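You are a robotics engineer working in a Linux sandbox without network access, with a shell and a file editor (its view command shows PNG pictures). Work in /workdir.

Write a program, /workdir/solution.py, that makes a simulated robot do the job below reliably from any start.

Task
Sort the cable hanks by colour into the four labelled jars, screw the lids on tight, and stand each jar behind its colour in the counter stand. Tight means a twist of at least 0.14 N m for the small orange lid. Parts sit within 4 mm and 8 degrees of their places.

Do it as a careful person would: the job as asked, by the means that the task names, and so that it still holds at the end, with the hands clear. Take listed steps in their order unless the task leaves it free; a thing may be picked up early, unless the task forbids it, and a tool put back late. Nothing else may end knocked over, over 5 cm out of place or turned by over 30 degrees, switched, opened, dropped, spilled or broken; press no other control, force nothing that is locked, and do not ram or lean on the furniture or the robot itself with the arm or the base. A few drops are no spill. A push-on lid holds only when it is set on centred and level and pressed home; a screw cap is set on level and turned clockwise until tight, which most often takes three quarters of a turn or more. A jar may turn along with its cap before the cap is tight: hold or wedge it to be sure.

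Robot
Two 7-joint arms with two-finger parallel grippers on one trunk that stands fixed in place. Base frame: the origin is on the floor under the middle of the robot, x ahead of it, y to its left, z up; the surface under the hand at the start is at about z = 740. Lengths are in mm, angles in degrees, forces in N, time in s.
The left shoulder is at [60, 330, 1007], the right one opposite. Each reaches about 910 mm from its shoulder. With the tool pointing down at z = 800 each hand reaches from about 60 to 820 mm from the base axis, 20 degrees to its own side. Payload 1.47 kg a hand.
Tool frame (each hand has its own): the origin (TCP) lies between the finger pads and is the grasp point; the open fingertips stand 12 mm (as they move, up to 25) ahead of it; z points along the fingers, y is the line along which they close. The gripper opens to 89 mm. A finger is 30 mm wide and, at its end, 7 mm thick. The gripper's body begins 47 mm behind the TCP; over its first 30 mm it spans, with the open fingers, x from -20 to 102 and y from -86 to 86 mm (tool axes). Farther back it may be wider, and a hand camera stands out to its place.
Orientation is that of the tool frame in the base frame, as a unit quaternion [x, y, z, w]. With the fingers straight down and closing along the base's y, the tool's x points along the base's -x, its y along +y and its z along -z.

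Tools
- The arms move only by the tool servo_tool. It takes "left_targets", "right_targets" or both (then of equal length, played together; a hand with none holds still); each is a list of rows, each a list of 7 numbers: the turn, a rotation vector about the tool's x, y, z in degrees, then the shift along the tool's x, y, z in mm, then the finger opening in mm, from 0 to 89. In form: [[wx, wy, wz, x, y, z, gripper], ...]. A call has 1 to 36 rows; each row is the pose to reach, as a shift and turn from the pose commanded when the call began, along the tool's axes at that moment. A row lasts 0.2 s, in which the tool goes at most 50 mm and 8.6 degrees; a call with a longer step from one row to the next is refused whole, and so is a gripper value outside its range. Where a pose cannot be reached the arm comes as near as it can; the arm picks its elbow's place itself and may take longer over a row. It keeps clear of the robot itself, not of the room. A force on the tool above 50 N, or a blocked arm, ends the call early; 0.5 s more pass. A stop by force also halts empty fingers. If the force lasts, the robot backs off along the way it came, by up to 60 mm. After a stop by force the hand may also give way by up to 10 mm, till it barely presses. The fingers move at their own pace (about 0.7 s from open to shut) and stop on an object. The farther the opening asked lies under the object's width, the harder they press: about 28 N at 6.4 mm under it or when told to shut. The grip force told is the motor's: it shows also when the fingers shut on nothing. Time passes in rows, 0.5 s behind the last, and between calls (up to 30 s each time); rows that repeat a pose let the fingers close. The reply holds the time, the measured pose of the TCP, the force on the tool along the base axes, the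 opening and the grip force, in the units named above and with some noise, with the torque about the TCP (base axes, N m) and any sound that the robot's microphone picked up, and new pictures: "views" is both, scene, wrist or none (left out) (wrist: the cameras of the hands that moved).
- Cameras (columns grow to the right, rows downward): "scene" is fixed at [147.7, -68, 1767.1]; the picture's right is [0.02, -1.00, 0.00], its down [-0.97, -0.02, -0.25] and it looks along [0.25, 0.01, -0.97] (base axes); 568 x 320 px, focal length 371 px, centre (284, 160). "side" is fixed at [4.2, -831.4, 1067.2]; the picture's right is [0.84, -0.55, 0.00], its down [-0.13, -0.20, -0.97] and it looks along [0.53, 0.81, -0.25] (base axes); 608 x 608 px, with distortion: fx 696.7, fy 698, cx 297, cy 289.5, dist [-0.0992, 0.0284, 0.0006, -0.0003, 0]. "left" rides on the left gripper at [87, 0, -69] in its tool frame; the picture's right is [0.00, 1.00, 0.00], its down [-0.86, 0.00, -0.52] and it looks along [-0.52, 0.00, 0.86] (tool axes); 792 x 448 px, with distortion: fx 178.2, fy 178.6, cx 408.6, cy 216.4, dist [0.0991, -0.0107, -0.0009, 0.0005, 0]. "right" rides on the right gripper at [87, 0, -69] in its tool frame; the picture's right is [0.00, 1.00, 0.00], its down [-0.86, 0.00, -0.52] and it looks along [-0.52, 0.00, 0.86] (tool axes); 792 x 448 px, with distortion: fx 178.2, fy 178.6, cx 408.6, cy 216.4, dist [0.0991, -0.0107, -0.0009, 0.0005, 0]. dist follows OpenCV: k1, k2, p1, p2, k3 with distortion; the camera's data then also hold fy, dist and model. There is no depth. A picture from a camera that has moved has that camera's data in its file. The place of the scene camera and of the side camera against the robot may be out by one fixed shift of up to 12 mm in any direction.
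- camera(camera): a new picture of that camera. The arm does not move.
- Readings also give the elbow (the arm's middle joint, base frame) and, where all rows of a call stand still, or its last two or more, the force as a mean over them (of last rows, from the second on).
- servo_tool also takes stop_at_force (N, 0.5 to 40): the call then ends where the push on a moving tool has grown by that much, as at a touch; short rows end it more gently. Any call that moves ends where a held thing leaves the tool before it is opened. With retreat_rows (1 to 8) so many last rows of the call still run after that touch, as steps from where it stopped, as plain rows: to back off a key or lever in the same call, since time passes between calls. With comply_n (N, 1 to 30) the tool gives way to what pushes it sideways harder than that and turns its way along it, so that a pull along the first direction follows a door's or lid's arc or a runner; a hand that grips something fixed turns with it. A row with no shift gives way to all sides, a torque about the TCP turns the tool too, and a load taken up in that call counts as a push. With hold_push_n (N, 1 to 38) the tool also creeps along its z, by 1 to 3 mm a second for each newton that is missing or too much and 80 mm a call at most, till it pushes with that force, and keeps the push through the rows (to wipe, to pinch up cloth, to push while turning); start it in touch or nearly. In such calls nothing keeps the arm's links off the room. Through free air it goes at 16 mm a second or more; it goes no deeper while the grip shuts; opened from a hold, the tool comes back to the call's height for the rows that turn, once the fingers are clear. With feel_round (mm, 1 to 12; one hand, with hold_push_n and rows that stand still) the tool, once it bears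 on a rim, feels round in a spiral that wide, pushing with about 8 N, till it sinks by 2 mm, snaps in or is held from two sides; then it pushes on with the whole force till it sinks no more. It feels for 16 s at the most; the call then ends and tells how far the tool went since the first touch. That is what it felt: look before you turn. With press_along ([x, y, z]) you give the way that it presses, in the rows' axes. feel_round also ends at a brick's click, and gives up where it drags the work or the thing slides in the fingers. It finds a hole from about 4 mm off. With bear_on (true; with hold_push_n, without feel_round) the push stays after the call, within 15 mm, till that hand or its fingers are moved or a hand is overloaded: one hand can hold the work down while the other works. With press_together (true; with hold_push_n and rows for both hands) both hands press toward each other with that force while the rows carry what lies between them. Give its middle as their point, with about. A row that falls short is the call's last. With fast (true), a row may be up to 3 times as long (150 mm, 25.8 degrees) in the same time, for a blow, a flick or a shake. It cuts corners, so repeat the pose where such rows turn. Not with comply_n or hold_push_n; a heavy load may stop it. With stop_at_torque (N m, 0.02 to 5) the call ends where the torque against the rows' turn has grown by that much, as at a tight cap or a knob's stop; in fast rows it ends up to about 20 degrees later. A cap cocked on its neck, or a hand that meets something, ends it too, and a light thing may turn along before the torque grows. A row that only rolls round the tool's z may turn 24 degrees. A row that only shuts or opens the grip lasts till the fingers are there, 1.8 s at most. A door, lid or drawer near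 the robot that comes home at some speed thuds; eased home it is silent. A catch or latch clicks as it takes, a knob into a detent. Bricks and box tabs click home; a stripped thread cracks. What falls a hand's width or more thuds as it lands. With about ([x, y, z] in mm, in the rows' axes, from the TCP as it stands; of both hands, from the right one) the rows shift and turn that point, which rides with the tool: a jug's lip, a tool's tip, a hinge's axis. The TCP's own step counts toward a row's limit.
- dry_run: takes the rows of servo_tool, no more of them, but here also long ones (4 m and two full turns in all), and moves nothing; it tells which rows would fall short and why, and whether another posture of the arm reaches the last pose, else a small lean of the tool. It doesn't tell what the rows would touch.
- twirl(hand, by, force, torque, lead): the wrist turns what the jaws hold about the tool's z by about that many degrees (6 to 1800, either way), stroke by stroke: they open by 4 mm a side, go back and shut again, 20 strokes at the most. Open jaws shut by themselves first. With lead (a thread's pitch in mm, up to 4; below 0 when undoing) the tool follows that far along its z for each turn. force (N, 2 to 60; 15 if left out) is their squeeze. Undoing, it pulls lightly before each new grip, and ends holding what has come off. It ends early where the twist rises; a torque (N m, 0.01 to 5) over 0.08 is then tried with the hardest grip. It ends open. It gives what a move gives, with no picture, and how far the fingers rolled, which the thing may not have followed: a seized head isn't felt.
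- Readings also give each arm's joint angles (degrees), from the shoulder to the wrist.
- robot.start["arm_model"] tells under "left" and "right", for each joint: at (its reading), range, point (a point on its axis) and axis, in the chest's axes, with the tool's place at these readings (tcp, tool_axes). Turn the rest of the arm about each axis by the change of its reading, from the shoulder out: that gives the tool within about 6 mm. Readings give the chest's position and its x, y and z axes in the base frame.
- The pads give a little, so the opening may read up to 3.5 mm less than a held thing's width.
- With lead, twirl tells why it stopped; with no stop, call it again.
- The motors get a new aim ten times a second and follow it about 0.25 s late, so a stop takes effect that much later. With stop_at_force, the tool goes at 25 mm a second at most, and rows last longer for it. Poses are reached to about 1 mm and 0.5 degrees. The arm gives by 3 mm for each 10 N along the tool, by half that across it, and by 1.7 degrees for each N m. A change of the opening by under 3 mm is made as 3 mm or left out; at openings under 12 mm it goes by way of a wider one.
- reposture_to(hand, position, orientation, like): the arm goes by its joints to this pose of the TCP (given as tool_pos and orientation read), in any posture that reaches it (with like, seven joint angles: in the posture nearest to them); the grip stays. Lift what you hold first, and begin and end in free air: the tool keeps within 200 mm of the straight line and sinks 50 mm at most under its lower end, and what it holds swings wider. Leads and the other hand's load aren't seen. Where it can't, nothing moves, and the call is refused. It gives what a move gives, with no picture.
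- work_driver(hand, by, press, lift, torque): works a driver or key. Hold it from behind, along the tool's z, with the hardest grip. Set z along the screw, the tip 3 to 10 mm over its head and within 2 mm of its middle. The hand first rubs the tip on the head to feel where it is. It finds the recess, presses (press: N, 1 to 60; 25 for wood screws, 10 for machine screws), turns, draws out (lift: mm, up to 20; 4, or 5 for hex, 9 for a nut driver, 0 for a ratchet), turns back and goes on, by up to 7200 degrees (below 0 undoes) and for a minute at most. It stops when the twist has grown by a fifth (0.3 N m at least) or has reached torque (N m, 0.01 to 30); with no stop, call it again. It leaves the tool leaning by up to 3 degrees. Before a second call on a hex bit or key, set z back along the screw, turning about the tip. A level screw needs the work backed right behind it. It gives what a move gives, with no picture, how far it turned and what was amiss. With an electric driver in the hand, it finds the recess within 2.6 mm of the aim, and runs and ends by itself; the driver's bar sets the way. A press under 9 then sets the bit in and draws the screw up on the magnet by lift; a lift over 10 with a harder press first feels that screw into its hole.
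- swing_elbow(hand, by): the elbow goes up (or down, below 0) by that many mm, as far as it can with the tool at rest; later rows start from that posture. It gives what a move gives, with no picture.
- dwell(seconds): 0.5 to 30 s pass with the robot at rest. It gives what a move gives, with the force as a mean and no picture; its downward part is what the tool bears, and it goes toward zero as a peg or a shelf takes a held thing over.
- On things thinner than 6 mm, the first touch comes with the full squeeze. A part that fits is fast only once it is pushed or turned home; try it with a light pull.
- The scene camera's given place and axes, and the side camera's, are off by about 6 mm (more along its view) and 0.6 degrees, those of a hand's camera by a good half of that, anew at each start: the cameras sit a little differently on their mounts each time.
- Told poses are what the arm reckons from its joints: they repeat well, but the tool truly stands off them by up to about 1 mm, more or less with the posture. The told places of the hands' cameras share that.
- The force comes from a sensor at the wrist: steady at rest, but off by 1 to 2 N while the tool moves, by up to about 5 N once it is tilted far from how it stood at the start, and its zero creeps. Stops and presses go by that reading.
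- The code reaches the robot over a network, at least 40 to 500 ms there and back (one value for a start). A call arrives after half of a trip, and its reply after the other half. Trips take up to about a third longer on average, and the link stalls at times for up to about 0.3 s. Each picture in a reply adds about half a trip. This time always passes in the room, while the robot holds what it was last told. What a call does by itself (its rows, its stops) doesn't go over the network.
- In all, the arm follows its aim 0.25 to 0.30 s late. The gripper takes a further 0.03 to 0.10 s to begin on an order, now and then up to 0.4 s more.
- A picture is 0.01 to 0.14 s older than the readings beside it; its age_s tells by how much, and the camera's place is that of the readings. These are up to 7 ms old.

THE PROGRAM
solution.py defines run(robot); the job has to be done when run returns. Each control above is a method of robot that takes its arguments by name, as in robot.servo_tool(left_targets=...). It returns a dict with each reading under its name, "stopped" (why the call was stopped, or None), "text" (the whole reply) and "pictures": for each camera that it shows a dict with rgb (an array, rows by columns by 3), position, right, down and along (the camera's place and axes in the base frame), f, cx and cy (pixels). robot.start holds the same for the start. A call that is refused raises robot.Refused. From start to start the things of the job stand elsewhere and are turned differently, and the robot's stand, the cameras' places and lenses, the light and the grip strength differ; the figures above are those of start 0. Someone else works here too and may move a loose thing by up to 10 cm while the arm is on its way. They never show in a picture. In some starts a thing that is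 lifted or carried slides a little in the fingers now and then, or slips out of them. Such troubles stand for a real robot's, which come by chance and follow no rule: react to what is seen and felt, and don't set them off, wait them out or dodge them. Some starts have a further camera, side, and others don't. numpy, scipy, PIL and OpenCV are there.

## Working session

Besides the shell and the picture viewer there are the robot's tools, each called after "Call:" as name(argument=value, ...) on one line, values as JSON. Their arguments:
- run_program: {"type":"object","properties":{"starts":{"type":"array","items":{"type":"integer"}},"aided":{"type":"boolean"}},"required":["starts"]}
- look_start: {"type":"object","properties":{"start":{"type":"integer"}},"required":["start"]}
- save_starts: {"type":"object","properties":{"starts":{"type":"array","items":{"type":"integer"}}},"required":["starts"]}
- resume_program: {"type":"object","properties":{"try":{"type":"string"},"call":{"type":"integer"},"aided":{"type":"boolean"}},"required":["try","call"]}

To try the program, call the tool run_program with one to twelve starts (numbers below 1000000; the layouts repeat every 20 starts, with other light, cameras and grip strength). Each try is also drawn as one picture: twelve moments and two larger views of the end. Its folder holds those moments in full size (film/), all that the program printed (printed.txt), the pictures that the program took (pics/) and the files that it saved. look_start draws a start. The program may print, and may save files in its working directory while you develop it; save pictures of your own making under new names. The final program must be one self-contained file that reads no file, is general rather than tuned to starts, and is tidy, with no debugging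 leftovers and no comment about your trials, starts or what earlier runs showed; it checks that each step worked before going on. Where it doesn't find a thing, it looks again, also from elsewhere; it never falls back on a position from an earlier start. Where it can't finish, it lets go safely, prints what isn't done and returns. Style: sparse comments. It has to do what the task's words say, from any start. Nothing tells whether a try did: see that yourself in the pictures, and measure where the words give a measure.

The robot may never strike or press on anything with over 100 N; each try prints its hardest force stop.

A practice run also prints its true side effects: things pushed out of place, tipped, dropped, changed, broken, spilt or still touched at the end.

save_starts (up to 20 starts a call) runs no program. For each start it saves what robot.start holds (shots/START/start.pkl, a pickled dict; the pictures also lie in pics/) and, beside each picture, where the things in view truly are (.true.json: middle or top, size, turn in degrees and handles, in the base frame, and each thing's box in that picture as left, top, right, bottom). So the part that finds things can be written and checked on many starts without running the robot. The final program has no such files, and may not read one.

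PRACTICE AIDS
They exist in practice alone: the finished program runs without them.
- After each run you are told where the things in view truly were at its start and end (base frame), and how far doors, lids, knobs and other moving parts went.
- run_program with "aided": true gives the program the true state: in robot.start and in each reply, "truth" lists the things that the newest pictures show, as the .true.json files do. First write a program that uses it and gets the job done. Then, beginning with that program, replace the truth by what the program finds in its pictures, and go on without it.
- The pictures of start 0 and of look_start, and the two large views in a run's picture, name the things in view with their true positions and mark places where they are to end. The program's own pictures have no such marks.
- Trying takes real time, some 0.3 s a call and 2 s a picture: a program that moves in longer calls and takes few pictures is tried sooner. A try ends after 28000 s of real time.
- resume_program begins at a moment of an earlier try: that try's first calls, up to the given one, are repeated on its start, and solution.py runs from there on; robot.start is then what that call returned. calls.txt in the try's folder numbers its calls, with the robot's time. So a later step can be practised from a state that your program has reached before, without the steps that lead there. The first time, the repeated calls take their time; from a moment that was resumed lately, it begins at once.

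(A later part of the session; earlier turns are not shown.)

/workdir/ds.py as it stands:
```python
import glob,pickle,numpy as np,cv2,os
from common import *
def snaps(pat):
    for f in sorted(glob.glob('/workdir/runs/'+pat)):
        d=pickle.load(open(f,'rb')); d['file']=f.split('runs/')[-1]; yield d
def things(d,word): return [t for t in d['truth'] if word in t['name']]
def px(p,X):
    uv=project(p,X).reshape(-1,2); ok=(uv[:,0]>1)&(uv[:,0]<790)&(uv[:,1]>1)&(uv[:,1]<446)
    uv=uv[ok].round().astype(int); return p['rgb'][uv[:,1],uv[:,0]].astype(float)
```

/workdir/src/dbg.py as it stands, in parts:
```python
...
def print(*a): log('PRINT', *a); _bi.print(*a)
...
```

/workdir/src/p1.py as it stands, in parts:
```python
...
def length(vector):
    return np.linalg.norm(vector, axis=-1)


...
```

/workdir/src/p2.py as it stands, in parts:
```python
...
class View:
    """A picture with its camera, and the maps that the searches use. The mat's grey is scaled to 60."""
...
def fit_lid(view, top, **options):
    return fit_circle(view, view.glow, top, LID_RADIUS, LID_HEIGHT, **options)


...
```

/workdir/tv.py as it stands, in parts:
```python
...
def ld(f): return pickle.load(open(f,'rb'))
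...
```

View /workdir/runs/014_start242/film.png

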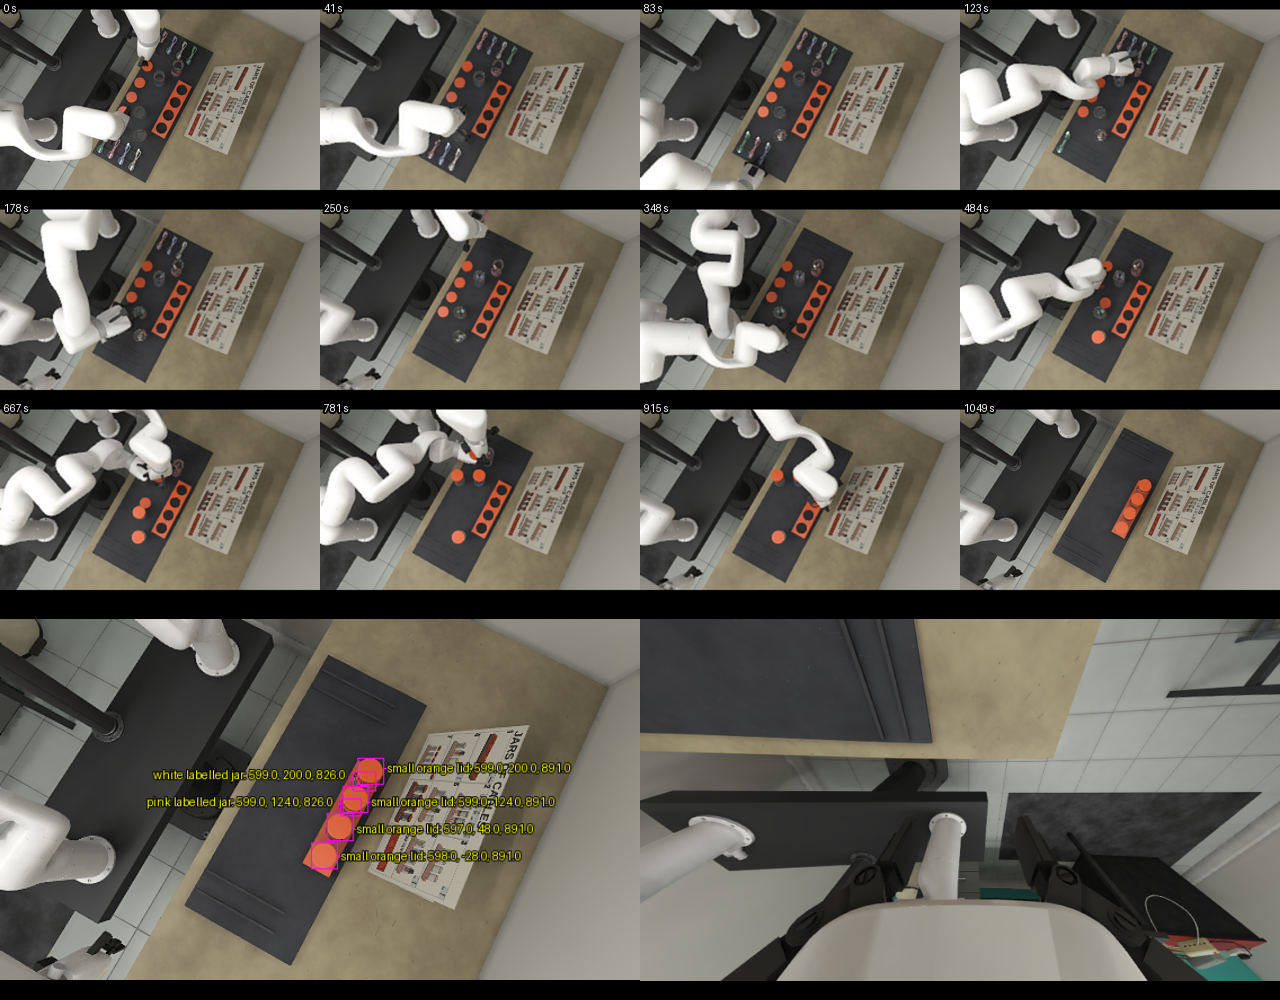

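```bash
cd /workdir; grep -n -B14 -A8 'PRINT' runs/014_start242/log.txt | cut -c1-250
```

```text
307-203 t401.1 cap_jar/rest/go r [521.1 -117.7 1038.2 -22.8 -0.1] q [27 6 -2 99 0 76 47] F [0.0 -0.3 -0.2] T [0.04 0.00 0.00] w 76.5 
308-204 t403.3 cap_jar/rest/unwind r [329.5 -405.4 1038.1 -0.0 -0.2] q [-4 -40 -9 139 -6 81 -10] F [0.2 -0.1 0.3] T [0.03 0.03 0.00] w 76.5 
309-205 t404.6 cap_jar/fingers l [516.8 -119.3 814.6 21.7 79.7] q [65 54 1 88 -86 81 141] F [-2.1 0.7 0.3] T [-0.06 -0.01 -0.22] w 80.0 
310-206 t406.4 cap_jar/rest/go l [517.0 -118.9 1038.0 21.6 79.6] q [64 29 2 92 -83 83 121] F [-2.0 0.9 -0.1] T [-0.05 -0.05 -0.25] w 80.0 
311-207 t410.2 cap_jar/rest/unwind l [329.4 575.2 1038.2 0.1 0.2] q [-7 -26 -29 127 -13 77 -30] F [-0.5 0.4 -0.1] T [-0.06 -0.06 0.00] w 80.0 
312-   HOLD 0.4s green left
313-208 t415.3 cap_jar/take_lid/go r [379.1 40.4 871.5 100.2 -0.0] q [33 11 17 121 -4 49 -48] F [0.0 -0.3 -0.1] T [0.05 0.00 0.01] w 76.5 
314-209 t0.0 PIC take_lid-see_lid r
315-   SEE lid [378.5 39.8 761.0] axis [0.3 -0.0] err [0.5 -0.2 -3.0] true tilt 0
316-210 t416.7 take_lid/grasp/go r [378.7 40.1 803.6 100.1 -0.0] q [34 18 16 124 -8 39 -45] F [0.2 -0.4 0.6] T [0.07 0.03 -0.01] w 76.5 
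317-      > small orange lid [396.0 42.0 756.0] yaw 150.0 tilt 0 rel [-1 17 48]
318-211 t419.0 take_lid/grasp/go r [378.4 38.9 773.7 99.7 -0.1] q [34 22 15 124 -10 35 -44] F [-0.1 -0.1 0.8] T [0.01 0.00 0.00] w 76.5 ["stopped in row 7 (right hand): the force on the tool changed by as much as was asked; the commanded pose now lie
319-      > small orange lid [458.0 47.0 756.0] yaw 150.0 tilt 0 rel [-5 80 17]
320-212 t420.5 take_lid/grasp/fingers r [378.4 39.0 773.4 99.5 -0.1] q [35 22 15 124 -10 35 -43] F [0.2 0.1 0.1] T [-0.01 0.03 0.00] w 0.0 
321:PRINT Setback: the right hand did not close on what it reached for.
322-213 t421.9 recover/withdraw/fingers r [378.5 39.1 773.7 99.5 -0.1] q [35 22 15 124 -10 35 -43] F [0.2 0.0 0.8] T [0.02 0.03 0.00] w 14.1 
323-214 t423.8 withdraw/rest/go r [378.6 38.2 1036.9 99.5 0.0] q [31 2 18 104 -0 75 -50] F [0.3 0.0 -0.2] T [0.01 0.05 0.00] w 14.1 
324-215 t426.3 withdraw/rest/unwind r [330.6 -404.4 1038.2 0.3 0.0] q [-4 -40 -8 139 -6 81 -10] F [-0.2 -0.1 0.3] T [0.03 -0.02 0.01] w 14.1 
325-216 t431.0 survey/sweep/go l [487.9 234.6 1023.6 122.8 0.2] q [-4 -8 16 116 2 72 134] F [-0.4 0.5 0.1] T [-0.08 -0.06 0.00] w 80.0 
326-217 t0.0 PIC survey-sweep l
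327-218 t434.6 survey/sweep/go l [488.4 234.9 1022.9 32.0 0.0] q [2 -8 10 116 1 72 44] F [-0.1 0.2 0.0] T [-0.04 -0.02 -0.01] w 80.0 
328-219 t0.0 PIC survey-sweep l
329-220 t437.9 survey/sweep/go l [488.1 235.2 1022.8 -57.4 0.2] q [7 -8 5 116 1 72 -46] F [-0.4 0.4 0.1] T [-0.07 -0.05 0.00] w 80.0 
```

```bash
cd /workdir; grep -n -B16 -A12 'PRINT' runs/014_start248/log.txt | cut -c1-250; ls runs/014_start248/*.pkl | tail -60
```

```text
622-445 t792.0 choose/rest/go r [547.6 -1.9 1038.9 109.8 -0.1] q [22 23 17 75 -7 82 -72] F [-0.6 0.1 0.4] T [-0.02 -0.09 0.02] w 71.9 
623-446 t794.9 choose/rest/unwind r [331.2 -453.5 1038.0 -0.0 0.1] q [-5 -37 -14 137 -9 80 -15] F [-0.9 0.5 0.4] T [-0.09 -0.13 0.00] w 71.9 
624-447 t797.5 stand_jar/fetch_jar/go l [403.8 332.6 1003.0 -39.9 -0.2] q [12 -26 -10 136 -5 70 -36] F [-0.3 -0.1 0.8] T [0.01 -0.04 0.01] w 76.0 
625-448 t0.0 PIC fetch_jar-see_jar l
626-   SEE jar pink [463.0 285.7] err [-1.0 0.7]
627-449 t799.6 stand_jar/fetch_jar/go l [463.1 286.5 958.8 -40.1 0.1] q [15 -12 -8 131 -2 61 -32] F [-0.6 0.0 0.6] T [0.01 -0.10 0.02] w 76.0 
628-450 t800.5 fetch_jar/grasp/go l [463.1 285.6 918.1 -40.1 0.0] q [14 -9 -8 135 -2 54 -33] F [-0.7 0.1 0.7] T [-0.01 -0.12 0.01] w 76.0 
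629-451 t803.3 fetch_jar/grasp/go l [462.7 284.4 883.4 -40.2 0.1] q [14 -6 -8 138 -1 48 -33] F [-0.5 -0.2 0.5] T [0.03 -0.07 0.02] w 76.0 
630-452 t804.9 fetch_jar/grasp/fingers l [463.2 284.6 883.7 -39.6 0.1] q [14 -6 -8 138 -1 48 -32] F [-0.4 0.1 0.5] T [0.00 -0.09 0.01] w 58.3 
631-453 t808.2 stand_jar/fetch_jar/go l [547.6 73.7 926.0 -70.4 -0.2] q [25 17 4 102 -1 61 -42] F [-1.0 0.5 0.0] T [-0.06 -0.14 0.01] w 58.3 
632-      > pink labelled jar [548.0 74.0 861.0] yaw -95.0 tilt 0 rel [0 -0 65]
633-      > pink cable hank [538.0 79.0 850.0] yaw -25.0 tilt 171 rel [-8 7 76]
634-      > pink cable hank [555.0 74.0 851.0] yaw -39.0 tilt 14 rel [2 -7 75]
635-      > small orange lid [547.0 74.0 925.0] yaw -164.0 tilt 0 rel [-0 0 1]
636-454 t809.1 stand_jar/level_load/go l [547.8 73.8 926.2 -70.4 -0.2] q [25 17 4 102 -1 61 -42] F [-0.9 0.1 -0.2] T [-0.01 -0.12 0.01] w 58.3 
637-455 t0.0 PIC level_load-see_lid l
638:PRINT Setback: the lid is not where it was.
639-456 t810.7 withdraw/rest/go l [547.8 74.8 1037.9 -70.4 -0.2] q [24 14 4 87 -1 78 -42] F [-0.7 0.0 -0.2] T [0.00 -0.11 0.02] w 58.3 
640-      > pink labelled jar [548.0 75.0 972.0] yaw -95.0 tilt 0 rel [0 -0 66]
641-      > pink cable hank [538.0 80.0 962.0] yaw -25.0 tilt 171 rel [-8 8 76]
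642-      > pink cable hank [555.0 75.0 963.0] yaw -39.0 tilt 14 rel [2 -7 75]
643-      > small orange lid [548.0 75.0 1037.0] yaw -164.0 tilt 0 rel [-0 -0 1]
644-457 t812.5 withdraw/rest/unwind l [329.1 526.5 1038.1 0.1 -0.0] q [-7 -31 -23 132 -12 78 -24] F [-0.3 0.6 0.2] T [-0.06 -0.08 0.00] w 58.3 
645-      > pink labelled jar [329.0 526.0 972.0] yaw -24.0 tilt 0 rel [-0 0 66]
646-      > pink cable hank [322.0 522.0 962.0] yaw 45.0 tilt 170 rel [-7 4 76]
647-      > pink cable hank [330.0 536.0 963.0] yaw 32.0 tilt 13 rel [1 -10 75]
648-      > small orange lid [329.0 526.0 1037.0] yaw -93.0 tilt 0 rel [-0 0 1]
649-458 t815.3 recover/put_back/go l [463.8 285.0 909.0 -40.0 -0.4] q [13 -8 -7 135 -2 52 -32] F [-1.0 -0.1 -0.4] T [0.02 -0.15 0.00] w 58.3 
650-      > pink labelled jar [464.0 286.0 844.0] yaw -64.0 tilt 1 rel [0 -1 65]
--
686-482 t862.6 choose/rest/unwind r [329.7 -454.7 1038.1 -0.1 0.2] q [-6 -38 -14 137 -9 80 -15] F [-1.0 0.5 0.5] T [-0.08 -0.15 0.00] w 71.9 
687-483 t865.2 stand_jar/fetch_jar/go l [402.7 332.6 1003.1 -39.8 -0.2] q [12 -26 -10 136 -5 71 -36] F [-0.2 0.1 0.4] T [-0.01 -0.03 0.01] w 74.5 
688-484 t0.0 PIC fetch_jar-see_jar l
689-   SEE jar pink [461.3 285.8] err [-1.7 0.8]
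690-485 t866.5 stand_jar/fetch_jar/go l [461.7 285.2 958.0 -40.3 -0.3] q [15 -12 -8 131 -2 61 -32] F [-0.6 0.1 0.7] T [-0.01 -0.09 0.01] w 74.5 
691-486 t867.4 fetch_jar/grasp/go l [461.5 286.7 918.0 -39.8 0.5] q [14 -10 -8 136 -2 53 -32] F [-0.7 -0.2 0.5] T [0.02 -0.10 0.01] w 74.5 
692-487 t869.4 fetch_jar/grasp/go l [460.2 285.5 883.4 -40.2 -0.3] q [14 -6 -8 138 -2 48 -33] F [-0.6 0.2 0.7] T [-0.03 -0.09 0.01] w 74.5 
693-488 t871.0 fetch_jar/grasp/fingers l [461.0 285.6 883.8 -40.2 -0.2] q [14 -6 -8 138 -2 48 -33] F [-0.7 0.1 0.5] T [-0.02 -0.10 0.01] w 58.3 
694-      > pink cable hank [453.0 286.0 807.0] yaw 3.0 tilt 172 rel [-6 5 77]
695-489 t874.3 stand_jar/fetch_jar/go l [548.9 73.9 926.9 -69.9 -0.1] q [25 18 4 101 -1 61 -41] F [-0.8 0.1 -0.5] T [-0.01 -0.12 0.01] w 58.3 
696-      > pink labelled jar [550.0 72.0 861.0] yaw -94.0 tilt 0 rel [2 -0 66]
697-      > pink cable hank [543.0 77.0 851.0] yaw -26.0 tilt 171 rel [-5 5 76]
698-      > pink cable hank [559.0 75.0 852.0] yaw -39.0 tilt 13 rel [3 -10 75]
699-      > small orange lid [549.0 73.0 926.0] yaw -163.0 tilt 0 rel [1 0 1]
700-490 t875.4 stand_jar/level_load/go l [548.8 74.2 926.5 -69.8 -0.1] q [25 18 4 101 -1 61 -41] F [-0.6 0.0 -0.3] T [0.00 -0.08 0.01] w 58.3 
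701-491 t0.0 PIC level_load-see_lid l
702:PRINT Setback: the lid is not where it was.
703-492 t876.8 withdraw/rest/go l [549.4 74.9 1037.9 -69.9 -0.2] q [24 15 4 86 -1 79 -42] F [-0.4 -0.3 -0.8] T [0.04 -0.06 0.01] w 58.3 
704-      > pink labelled jar [549.0 74.0 972.0] yaw -94.0 tilt 0 rel [1 0 66]
705-      > pink cable hank [541.0 79.0 962.0] yaw -27.0 tilt 171 rel [-7 6 76]
706-      > pink cable hank [559.0 76.0 963.0] yaw -39.0 tilt 13 rel [2 -10 75]
707-      > small orange lid [549.0 74.0 1037.0] yaw -163.0 tilt 0 rel [1 1 1]
708-493 t878.6 withdraw/rest/unwind l [328.8 526.4 1037.7 0.0 0.1] q [-7 -32 -23 132 -12 78 -24] F [-0.7 -0.7 -0.1] T [0.09 -0.11 0.01] w 58.3 
709-      > pink labelled jar [330.0 526.0 972.0] yaw -24.0 tilt 0 rel [1 0 66]
710-      > pink cable hank [323.0 522.0 961.0] yaw 39.0 tilt 171 rel [-6 4 77]
711-      > pink cable hank [330.0 537.0 963.0] yaw 31.0 tilt 11 rel [1 -11 75]
712-      > small orange lid [330.0 526.0 1037.0] yaw -93.0 tilt 0 rel [1 0 1]
713-494 t881.4 recover/put_back/go l [462.4 285.1 910.5 -39.9 -0.3] q [13 -8 -7 136 -1 53 -32] F [-0.7 0.0 -0.1] T [0.01 -0.10 0.01] w 58.3 
714-      > pink labelled jar [463.0 284.0 845.0] yaw -64.0 tilt 0 rel [1 0 65]
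runs/014_start248/294_seat_lid-see_lid_right.pkl
runs/014_start248/339_fetch_jar-see_jar_left.pkl
runs/014_start248/350_take_lid-see_lid_left.pkl
runs/014_start248/357_hold_jar-see_jar_right.pkl
runs/014_start248/362_seat_lid-see_jar_left.pkl
runs/014_start248/364_level_load-see_lid_left.pkl
runs/014_start248/370_seat_lid-see_lid_left.pkl
runs/014_start248/413_survey-sweep_left.pkl
runs/014_start248/415_survey-sweep_left.pkl
runs/014_start248/417_survey-sweep_left.pkl
runs/014_start248/419_survey-sweep_left.pkl
runs/014_start248/423_survey-sweep_right.pkl
runs/014_start248/425_survey-sweep_right.pkl
runs/014_start248/427_survey-sweep_right.pkl
runs/014_start248/429_survey-sweep_right.pkl
runs/014_start248/431_fetch_jar-see_jar_right.pkl
runs/014_start248/438_level_load-see_lid_right.pkl
runs/014_start248/448_fetch_jar-see_jar_left.pkl
runs/014_start248/455_level_load-see_lid_left.pkl
runs/014_start248/464_survey-sweep_left.pkl
runs/014_start248/466_survey-sweep_left.pkl
runs/014_start248/468_survey-sweep_left.pkl
runs/014_start248/470_survey-sweep_left.pkl
runs/014_start248/474_survey-sweep_right.pkl
runs/014_start248/476_survey-sweep_right.pkl
runs/014_start248/478_survey-sweep_right.pkl
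runs/014_start248/480_survey-sweep_right.pkl
runs/014_start248/484_fetch_jar-see_jar_left.pkl
runs/014_start248/491_level_load-see_lid_left.pkl
runs/014_start248/500_survey-sweep_left.pkl
runs/014_start248/502_survey-sweep_left.pkl
runs/014_start248/504_survey-sweep_left.pkl
runs/014_start248/506_survey-sweep_left.pkl
runs/014_start248/508_survey-sweep_left.pkl
runs/014_start248/510_survey-sweep_left.pkl
runs/014_start248/512_survey-sweep_left.pkl
runs/014_start248/514_survey-sweep_left.pkl
runs/014_start248/518_survey-sweep_right.pkl
runs/014_start248/520_survey-sweep_right.pkl
runs/014_start248/522_survey-sweep_right.pkl
runs/014_start248/524_survey-sweep_right.pkl
runs/014_start248/526_survey-sweep_right.pkl
runs/014_start248/528_survey-sweep_right.pkl
runs/014_start248/530_survey-sweep_right.pkl
runs/014_start248/532_survey-sweep_right.pkl
runs/014_start248/534_fetch_jar-see_jar_right.pkl
runs/014_start248/541_level_load-see_lid_right.pkl
runs/014_start248/552_fetch_jar-see_jar_left.pkl
runs/014_start248/559_level_load-see_lid_left.pkl
runs/014_start248/568_fetch_jar-see_jar_left.pkl
runs/014_start248/575_level_load-see_lid_left.pkl
runs/014_start248/583_survey-sweep_left.pkl
runs/014_start248/585_survey-sweep_left.pkl
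runs/014_start248/587_survey-sweep_left.pkl
runs/014_start248/589_survey-sweep_left.pkl
runs/014_start248/593_survey-sweep_right.pkl
runs/014_start248/595_survey-sweep_right.pkl
runs/014_start248/597_survey-sweep_right.pkl
runs/014_start248/599_survey-sweep_right.pkl
runs/014_start248/start.pkl
```

```bash
cd /workdir; cat tv.py; cat common.py; cat sheet.py; grep -n 'green labelled' runs/014_start242/log.txt | cut -c1-200 | head -20; grep -n 'shift_jar\|make_room' runs/014_start242/log.txt | cut -c1-160 | head -30; grep -h 'SEE lid' -A0 runs/014_start2*/log.txt | awk '$4>0' | cut -c1-150 | awk '{print}' | grep -v ' 76[0-9]\.' 
```

```text
from ds import *
import time,sys
exec(open('src/p1.py').read()+open('src/p2.py').read())
np.set_printoptions(precision=1,suppress=True,linewidth=220)
def trueC(n):
    T=truth(n%20); return np.mean([t['centre'][:2] for t in T if 'hank' in t['name']],0)+[136,0]
class FR:
    class Refused(Exception): pass
    def __init__(s,st): s.start=st
    def camera(s,camera): return dict(pictures={camera:s.pic})
def setup(run):
    st=pickle.load(open(f'runs/{run}/start.pkl','rb')); rig=Rig(FR(st)); e=Eyes(rig); e.orient(st['pictures'].values()); return rig,e
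def shot(rig,e,d):
    rig.state=d['state']; rig.robot.pic=d['pic']; arm=rig.arms[d['cam']=='right']; arm.load=d.get('load'); return e.shoot(arm)
def report(w,T):
    def near(word,p): return min([t for t in T if word in t['name']] or [dict(centre=[0,0,0],yaw=0,name='none none')],key=lambda t:length(np.array(t['centre'][:2])-p[:2]))
    print('  jars',*[(c[0]+('!!'+near('jar',j.xy)['name'] if c not in near('jar',j.xy)['name'] else '')+str(j.xy-near('jar',j.xy)['centre'][:2])+('' if j.lid is None else 'L%.0f'%j.lid[2])) if j.xy is not None else c+' MISSING' for c,j in w.jars.items()],'lids',*[l-near('lid',l)['centre']-(0,0,8) for l in w.lids])
    print('  hanks',len(w.hanks),*[h.colour[0]+('' if h.colour in near('hank',h.xy)['name'] else '!!')+str(h.xy-near('hank',h.xy)['centre'][:2])+'%.0f'%(wrap(2*(h.heading-near('hank',h.xy)['yaw']))/2) for h in w.hanks])
def surveys(run):
    """groups of survey pictures, split at STOCK lines"""
    import re,glob
    G=[];cur=[]
    for l in open(f'runs/{run}/log.txt'):
        m=re.match(r'(\d+) t\S+ PIC (\S+) (\w)',l)
        if m and 'survey' in m[2]: cur.append(glob.glob(f'runs/{run}/{int(m[1]):03d}_*.pkl')[0])
        elif l.startswith('PRINT'): cur=[]
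        elif 'STOCK' in l: G.append(cur); cur=[]
    return G
def ld(f): return pickle.load(open(f,'rb'))
def prep(rig,e,files):
    S=[ld(f) for f in files]
    for d in S: arm=rig.arms[d['cam']=='right']; e.mounts[arm]=d['mount']; e.greys[arm]=d['grey']
    return S,[shot(rig,e,d) for d in S]
def alltruth(S):
    out={}
    for d in S:
        for t in d['truth'] or []: out[(t['name'],tuple(np.round(np.array(t['centre'])/3)))]=t
    return list(out.values())
import pickle, json, numpy as np, cv2
from PIL import Image
def load(s):
    return pickle.load(open(f'/workdir/shots/{s}/start.pkl','rb'))
def truth(s):
    out={}
    import glob
    for f in glob.glob(f'/workdir/shots/{s}/pics/*.true.json'):
        for t in json.load(open(f))['things']:
            out[(t['name'],tuple(t['centre']))]=t
    return list(out.values())
def save(a,name,k=1):
    if k!=1: a=cv2.resize(a,None,fx=k,fy=k,interpolation=cv2.INTER_CUBIC)
    Image.fromarray(a).save('/workdir/v/'+name+'.png')
from scipy.spatial.transform import Rotation as Rot
def project(p,X):
    X=np.asarray(X,float)-p['position']
    z=X@p['along']; x=X@p['right']/z; y=X@p['down']/z
    if 'dist' in p:
        k1,k2,p1,p2,k3=p['dist']; r=x*x+y*y; f=1+r*(k1+r*(k2+r*k3))
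        x,y=x*f+2*p1*x*y+p2*(r+2*x*x),y*f+p1*(r+2*y*y)+2*p2*x*y
    return np.stack([p['cx']+p['f']*x,p['cy']+p.get('fy',p['f'])*y],-1)
def rect(p,O,U,V,ur,vr,s=0.5):
    u=np.arange(ur[0],ur[1],s); v=np.arange(vr[0],vr[1],s)
    X=np.array(O)+u[None,:,None]*np.array(U)+v[:,None,None]*np.array(V)
    uv=project(p,X).astype(np.float32)
    return cv2.remap(p['rgb'],uv[...,0],uv[...,1],cv2.INTER_CUBIC)
def grid(im,ur,vr,s=0.5,step=20):
    im=im.copy(); o=im.copy()
    for u in range(int(np.ceil(ur[0]/step))*step,int(ur[1]),step):
        x=int((u-ur[0])/s); cv2.line(o,(x,0),(x,im.shape[0]),(255,255,0) if u else (255,0,0),1)
    for v in range(int(np.ceil(vr[0]/step))*step,int(vr[1]),step):
        y=int((v-vr[0])/s); cv2.line(o,(0,y),(im.shape[1],y),(255,255,0) if v else (255,0,0),1)
    im=cv2.addWeighted(im,.7,o,.3,0)
    for u in range(int(np.ceil(ur[0]/step))*step,int(ur[1]),step):
        cv2.putText(im,str(u),(int((u-ur[0])/s)+1,10),0,.33,(0,255,255))
    for v in range(int(np.ceil(vr[0]/step))*step,int(vr[1]),step):
        cv2.putText(im,str(v),(0,int((v-vr[0])/s)-1),0,.33,(0,255,255))
    return im
import sys,pickle,numpy as np,cv2
from common import save
def sheet(files,name,cols=2,k=1):
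    ims=[]
    for f in files:
        d=pickle.load(open(f,'rb')); im=d['pic']['rgb'].copy()
        cv2.putText(im,f.split('runs/')[-1],(4,14),0,.45,(255,255,0))
        ims.append(im)
    while len(ims)%cols: ims.append(ims[0]*0)
    save(np.vstack([np.hstack(ims[i:i+cols]) for i in range(0,len(ims),cols)]),name,k)
if __name__=='__main__': sheet(sys.argv[2:],sys.argv[1])
549:      > green labelled jar [468.0 -15.0 818.0] yaw -40.0 tilt 1 rel [1 0 66]
552:      > green labelled jar [374.0 136.0 825.0] yaw -71.0 tilt 0 rel [1 1 65]
557:      > green labelled jar [374.0 136.0 818.0] yaw -71.0 tilt 0 rel [1 0 66]
736:      > green labelled jar [598.0 46.0 857.0] yaw -71.0 tilt 1 rel [-0 0 67]
744:      > green labelled jar [598.0 48.0 855.0] yaw -71.0 tilt 1 rel [1 0 68]
750:      > green labelled jar [597.0 48.0 826.0] yaw -71.0 tilt 1 rel [-0 -1 68]
542:381 t710.2 shift_jar/fetch_jar/go r [454.3 -89.6 1004.1 80.1 0.0] q [25 -3 6 114 0 69 -49] F [0.1 -0.1 0.0] T [0.04 0.01 0.00] w 76.5 
545:383 t712.4 shift_jar/fetch_jar/go r [468.2 -17.1 959.0 80.3 0.0] q [28 9 10 107 -2 64 -42] F [0.3 -0.3 -0.2] T [0.05 0.04 0.00] w 76.5 
551:387 t721.3 shift_jar/fetch_jar/go r [373.2 135.7 890.5 49.8 -0.2] q [43 22 14 102 -6 57 10] F [0.3 -0.6 -1.0] T [0.11 0.03 0.01] w 58.9 
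556:388 t722.9 make_room/shift_jar/go r [373.2 135.2 883.6 49.8 -0.2] q [43 23 14 102 -6 56 10] F [0.0 -0.4 0.3] T [0.06 -0.01 0.01] w 58.9 ["stopped in row 3 (
561:389 t724.0 shift_jar/let_go/fingers r [373.1 135.2 883.6 49.9 -0.2] q [43 23 14 102 -6 56 10] F [0.0 -0.4 0.1] T [0.06 -0.01 0.00] w 75.5 
563:390 t725.5 shift_jar/rest/go r [372.1 135.3 1037.7 49.8 -0.2] q [43 17 16 84 -5 80 9] F [0.1 -0.4 -0.6] T [0.06 0.01 0.00] w 75.5 
564:391 t727.7 shift_jar/rest/unwind r [329.6 -405.3 1037.7 -0.1 -0.2] q [-4 -40 -9 139 -6 81 -9] F [0.1 -0.4 0.0] T [0.08 0.01 0.01] w 75.5 
565:392 t735.0 shift_jar/fetch_jar/go l [451.1 307.2 1003.4 -19.9 0.1] q [11 -16 -6 128 -2 68 -15] F [-0.4 0.0 0.4] T [-0.01 -0.06 -0.01] w 75.5 
568:394 t736.5 shift_jar/fetch_jar/go l [523.5 278.7 957.8 -19.9 -0.2] q [12 0 -5 118 -0 62 -14] F [-0.1 0.3 0.6] T [-0.05 -0.03 0.00] w 75.5 
572:398 t743.6 shift_jar/fetch_jar/go l [452.7 309.7 875.9 -19.8 0.1] q [10 -7 -7 141 -1 46 -16] F [-0.3 0.1 -0.6] T [-0.02 -0.06 -0.01] w 52.5 
576:399 t745.1 prepare_hold/shift_jar/go l [453.4 309.6 870.3 -19.8 0.1] q [10 -6 -7 141 -1 45 -16] F [-0.9 0.5 0.8] T [-0.05 -0.12 0.01] w 52.5 ["stopped in ro
580:400 t746.2 shift_jar/let_go/fingers l [452.7 310.1 870.4 -19.8 0.1] q [10 -6 -7 141 -1 45 -16] F [-0.8 0.1 0.3] T [-0.03 -0.12 0.00] w 75.5 
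581:401 t748.5 shift_jar/rest/go l [453.2 308.9 1037.6 -19.8 0.1] q [9 -17 -6 122 -2 74 -15] F [-0.4 0.1 0.2] T [-0.04 -0.08 0.01] w 75.5 
582:402 t750.6 shift_jar/rest/unwind l [331.4 574.5 1037.8 -0.2 -0.2] q [-7 -26 -29 127 -12 77 -30] F [-0.4 0.3 0.4] T [-0.07 -0.06 -0.01] w 75.5 
   SEE lid [468.7 183.9 939.6] axis [1.4 0.1] err [0.5 -1.1 -3.4] true tilt 1
   SEE lid [469.3 184.0 893.1] axis [0.3 0.3] err [0.3 -1.0 -2.9] true tilt 1
   SEE lid [454.0 308.8 940.4] axis [-0.4 -0.7] err [1.0 -0.1 -2.6] true tilt 0
   SEE lid [453.0 308.9 892.8] axis [-0.5 0.1] err [1.1 -1.1 -3.2] true tilt 0
   SEE lid [598.2 122.0 928.4] axis [0.4 0.4] err [0.1 -2.1 -3.6] true tilt 1
   SEE lid [599.7 46.9 927.5] axis [0.8 -0.6] err [0.6 -1.0 -2.5] true tilt 1
   SEE lid [597.6 197.3 928.8] axis [-0.4 0.7] err [-0.3 -0.8 -3.2] true tilt 0
   SEE lid [521.5 180.1 938.9] axis [0.6 -0.0] err [-0.6 0.1 -3.1] true tilt 1
   SEE lid [521.9 180.6 893.0] axis [-1.0 0.2] err [-0.9 0.6 -3.0] true tilt 0
   SEE lid [466.9 86.6 939.1] axis [-0.3 1.0] err [-1.1 0.5 -2.9] true tilt 0
   SEE lid [467.1 85.4 892.3] axis [-0.3 -0.2] err [-0.8 0.4 -3.7] true tilt 0
   SEE lid [598.4 23.2 929.6] axis [-0.0 0.5] err [-0.5 1.1 -3.4] true tilt 0
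   SEE lid [596.9 100.2 928.9] axis [-0.2 1.1] err [-0.1 -1.0 -3.1] true tilt 0
   SEE lid [425.9 122.9 939.7] axis [0.4 -0.2] err [-1.2 -1.0 -3.3] true tilt 0
   SEE lid [427.8 124.9 892.9] axis [-0.2 -0.2] err [-1.2 -1.0 -3.1] true tilt 0
   SEE lid [460.4 283.0 938.2] axis [-0.3 -0.0] err [-1.6 -1.0 -2.8] true tilt 1
   SEE lid [462.4 284.3 892.8] axis [-1.4 1.0] err [-1.4 -0.9 -3.2] true tilt 0
   SEE lid [547.1 73.7 928.0] axis [-1.3 0.6] err [-0.7 1.6 -3.0] true tilt 0
   SEE lid [546.6 149.2 930.0] axis [-1.6 1.6] err [-1.1 1.0 -2.0] true tilt 0
   SEE lid [570.8 76.1 938.7] axis [0.3 -1.3] err [-0.2 -1.7 -3.3] true tilt 0
   SEE lid [572.1 78.2 892.1] axis [-0.7 0.2] err [0.2 -0.9 -3.9] true tilt 0
```

```bash
cd /workdir; python3 sheet.py a runs/014_start248/{455_l,491_l,541_l,559_l}*.pkl; cat > k12.py <<'E'
from tv import *
import glob
for f in sorted(glob.glob('runs/014*/*level_load-see_lid*.pkl')):
    d=ld(f); st=d['state']; c=d['cam']; p=np.array(st[c+'_tool_pos'])
    v=View(d['pic'],d['mount'],d['grey'])
    lid=min([t for t in d['truth'] if 'lid' in t['name']],key=lambda t:length(np.array(t['centre'])-p))
    jar=lid['centre'][2]-p[2]>-5
    top,axis,share=fit_lid(v,p+(0,0,6 if jar else -6),spread=(5,5),reach=12)
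    print(f[9:22],'JAR' if jar else 'lid',c[0],top-8*axis-lid['centre'],np.degrees(axis[:2]),lid['tilt'],'%.2f'%share)
E
python3 k12.py
```

```text
start242/159_ lid r [-0.5 -0.9 -3.6] [0.5 0.1] 1 0.79
start242/251_ lid r [ 0.2 -0.9 -3.4] [ 0.5 -0.6] 1 0.81
start242/314_ lid l [ 0.5 -1.1 -3.4] [1.4 0.1] 1 0.71
start242/418_ lid l [ 1.  -0.1 -2.6] [-0.4 -0.7] 0 0.76
start242/494_ JAR l [ 0.1 -2.1 -3.6] [0.4 0.4] 1 0.67
start242/510_ JAR l [ 0.6 -1.  -2.5] [ 0.8 -0.6] 1 0.72
start242/525_ JAR l [ 0.3 -1.  -2.8] [ 0.4 -0.8] 0 0.61
start242/540_ JAR l [-0.3 -0.8 -3.2] [-0.4  0.7] 0 0.76
start245/158_ lid l [-0.6  0.1 -3.1] [ 0.6 -0. ] 1 0.71
start245/229_ lid r [ 0.8 -1.1 -2.9] [ 1.5 -0.5] 1 0.85
start245/292_ lid l [-1.1  0.5 -2.9] [-0.3  1. ] 0 0.75
start245/358_ lid r [ 0.7 -0.9 -2.7] [ 0.2 -1. ] 0 0.90
start245/430_ JAR r [ 0.6 -1.4 -2.7] [ 0.4 -0.7] 0 0.60
start245/458_ JAR l [-0.5  1.1 -3.4] [-0.   0.5] 0 0.71
start245/475_ JAR r [ 1.  -0.9 -2.9] [ 0.3 -1.1] 0 0.58
start245/490_ JAR r [-0.1 -1.  -3.1] [-0.2  1.1] 0 0.75
start248/156_ lid r [ 0.7 -0.1 -2. ] [ 0.5 -0.6] 0 0.82
start248/220_ lid l [-1.2 -1.  -3.3] [ 0.4 -0.2] 0 0.78
start248/282_ lid r [ 1.1  0.2 -2. ] [-0.4  0.4] 0 0.83
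start248/364_ lid l [-1.6 -1.  -2.8] [-0.3 -0. ] 1 0.61
start248/438_ JAR r [ 1.  -0.6 -2.8] [ 0.5 -0.3] 0 0.62
start248/455_ JAR l [-1.5  0.4 -1.8] [-0.8  1.2] 0 0.39
start248/491_ JAR l [-0.5  0.4 -1. ] [-2.5  1.1] 0 0.36
start248/541_ JAR r [ 0.8 -0.2 -2.2] [-0.9 -0.7] 1 0.62
start248/559_ JAR l [-0.7  1.6 -3. ] [-1.3  0.6] 0 0.46
start248/575_ JAR l [-1.1  1.  -2. ] [-1.6  1.6] 0 0.47
start251/156_ lid l [-0.2 -1.7 -3.3] [ 0.3 -1.3] 0 0.78
start251/222_ lid l [-1.3 -1.3 -3.8] [1.  0.1] 0 0.81
start251/289_ lid r [-0.2 -0.9 -2.8] [-0.6  0.2] 1 0.72
start251/366_ lid r [-0.2 -0.3 -3.1] [-0.4 -1.1] 0 0.81
start251/442_ JAR r [ 0.9 -1.  -2.9] [ 0.2 -0.1] 0 0.67
start251/463_ JAR r [ 0.3 -0.9 -2.1] [-2.   0.8] 1 0.47
start251/478_ JAR r [ 0.9  0.5 -1.7] [-3.  -1.1] 1 0.43
start251/494_ JAR r [-0.1 -0.8 -2.8] [ 0.1 -0.1] 1 0.72
```

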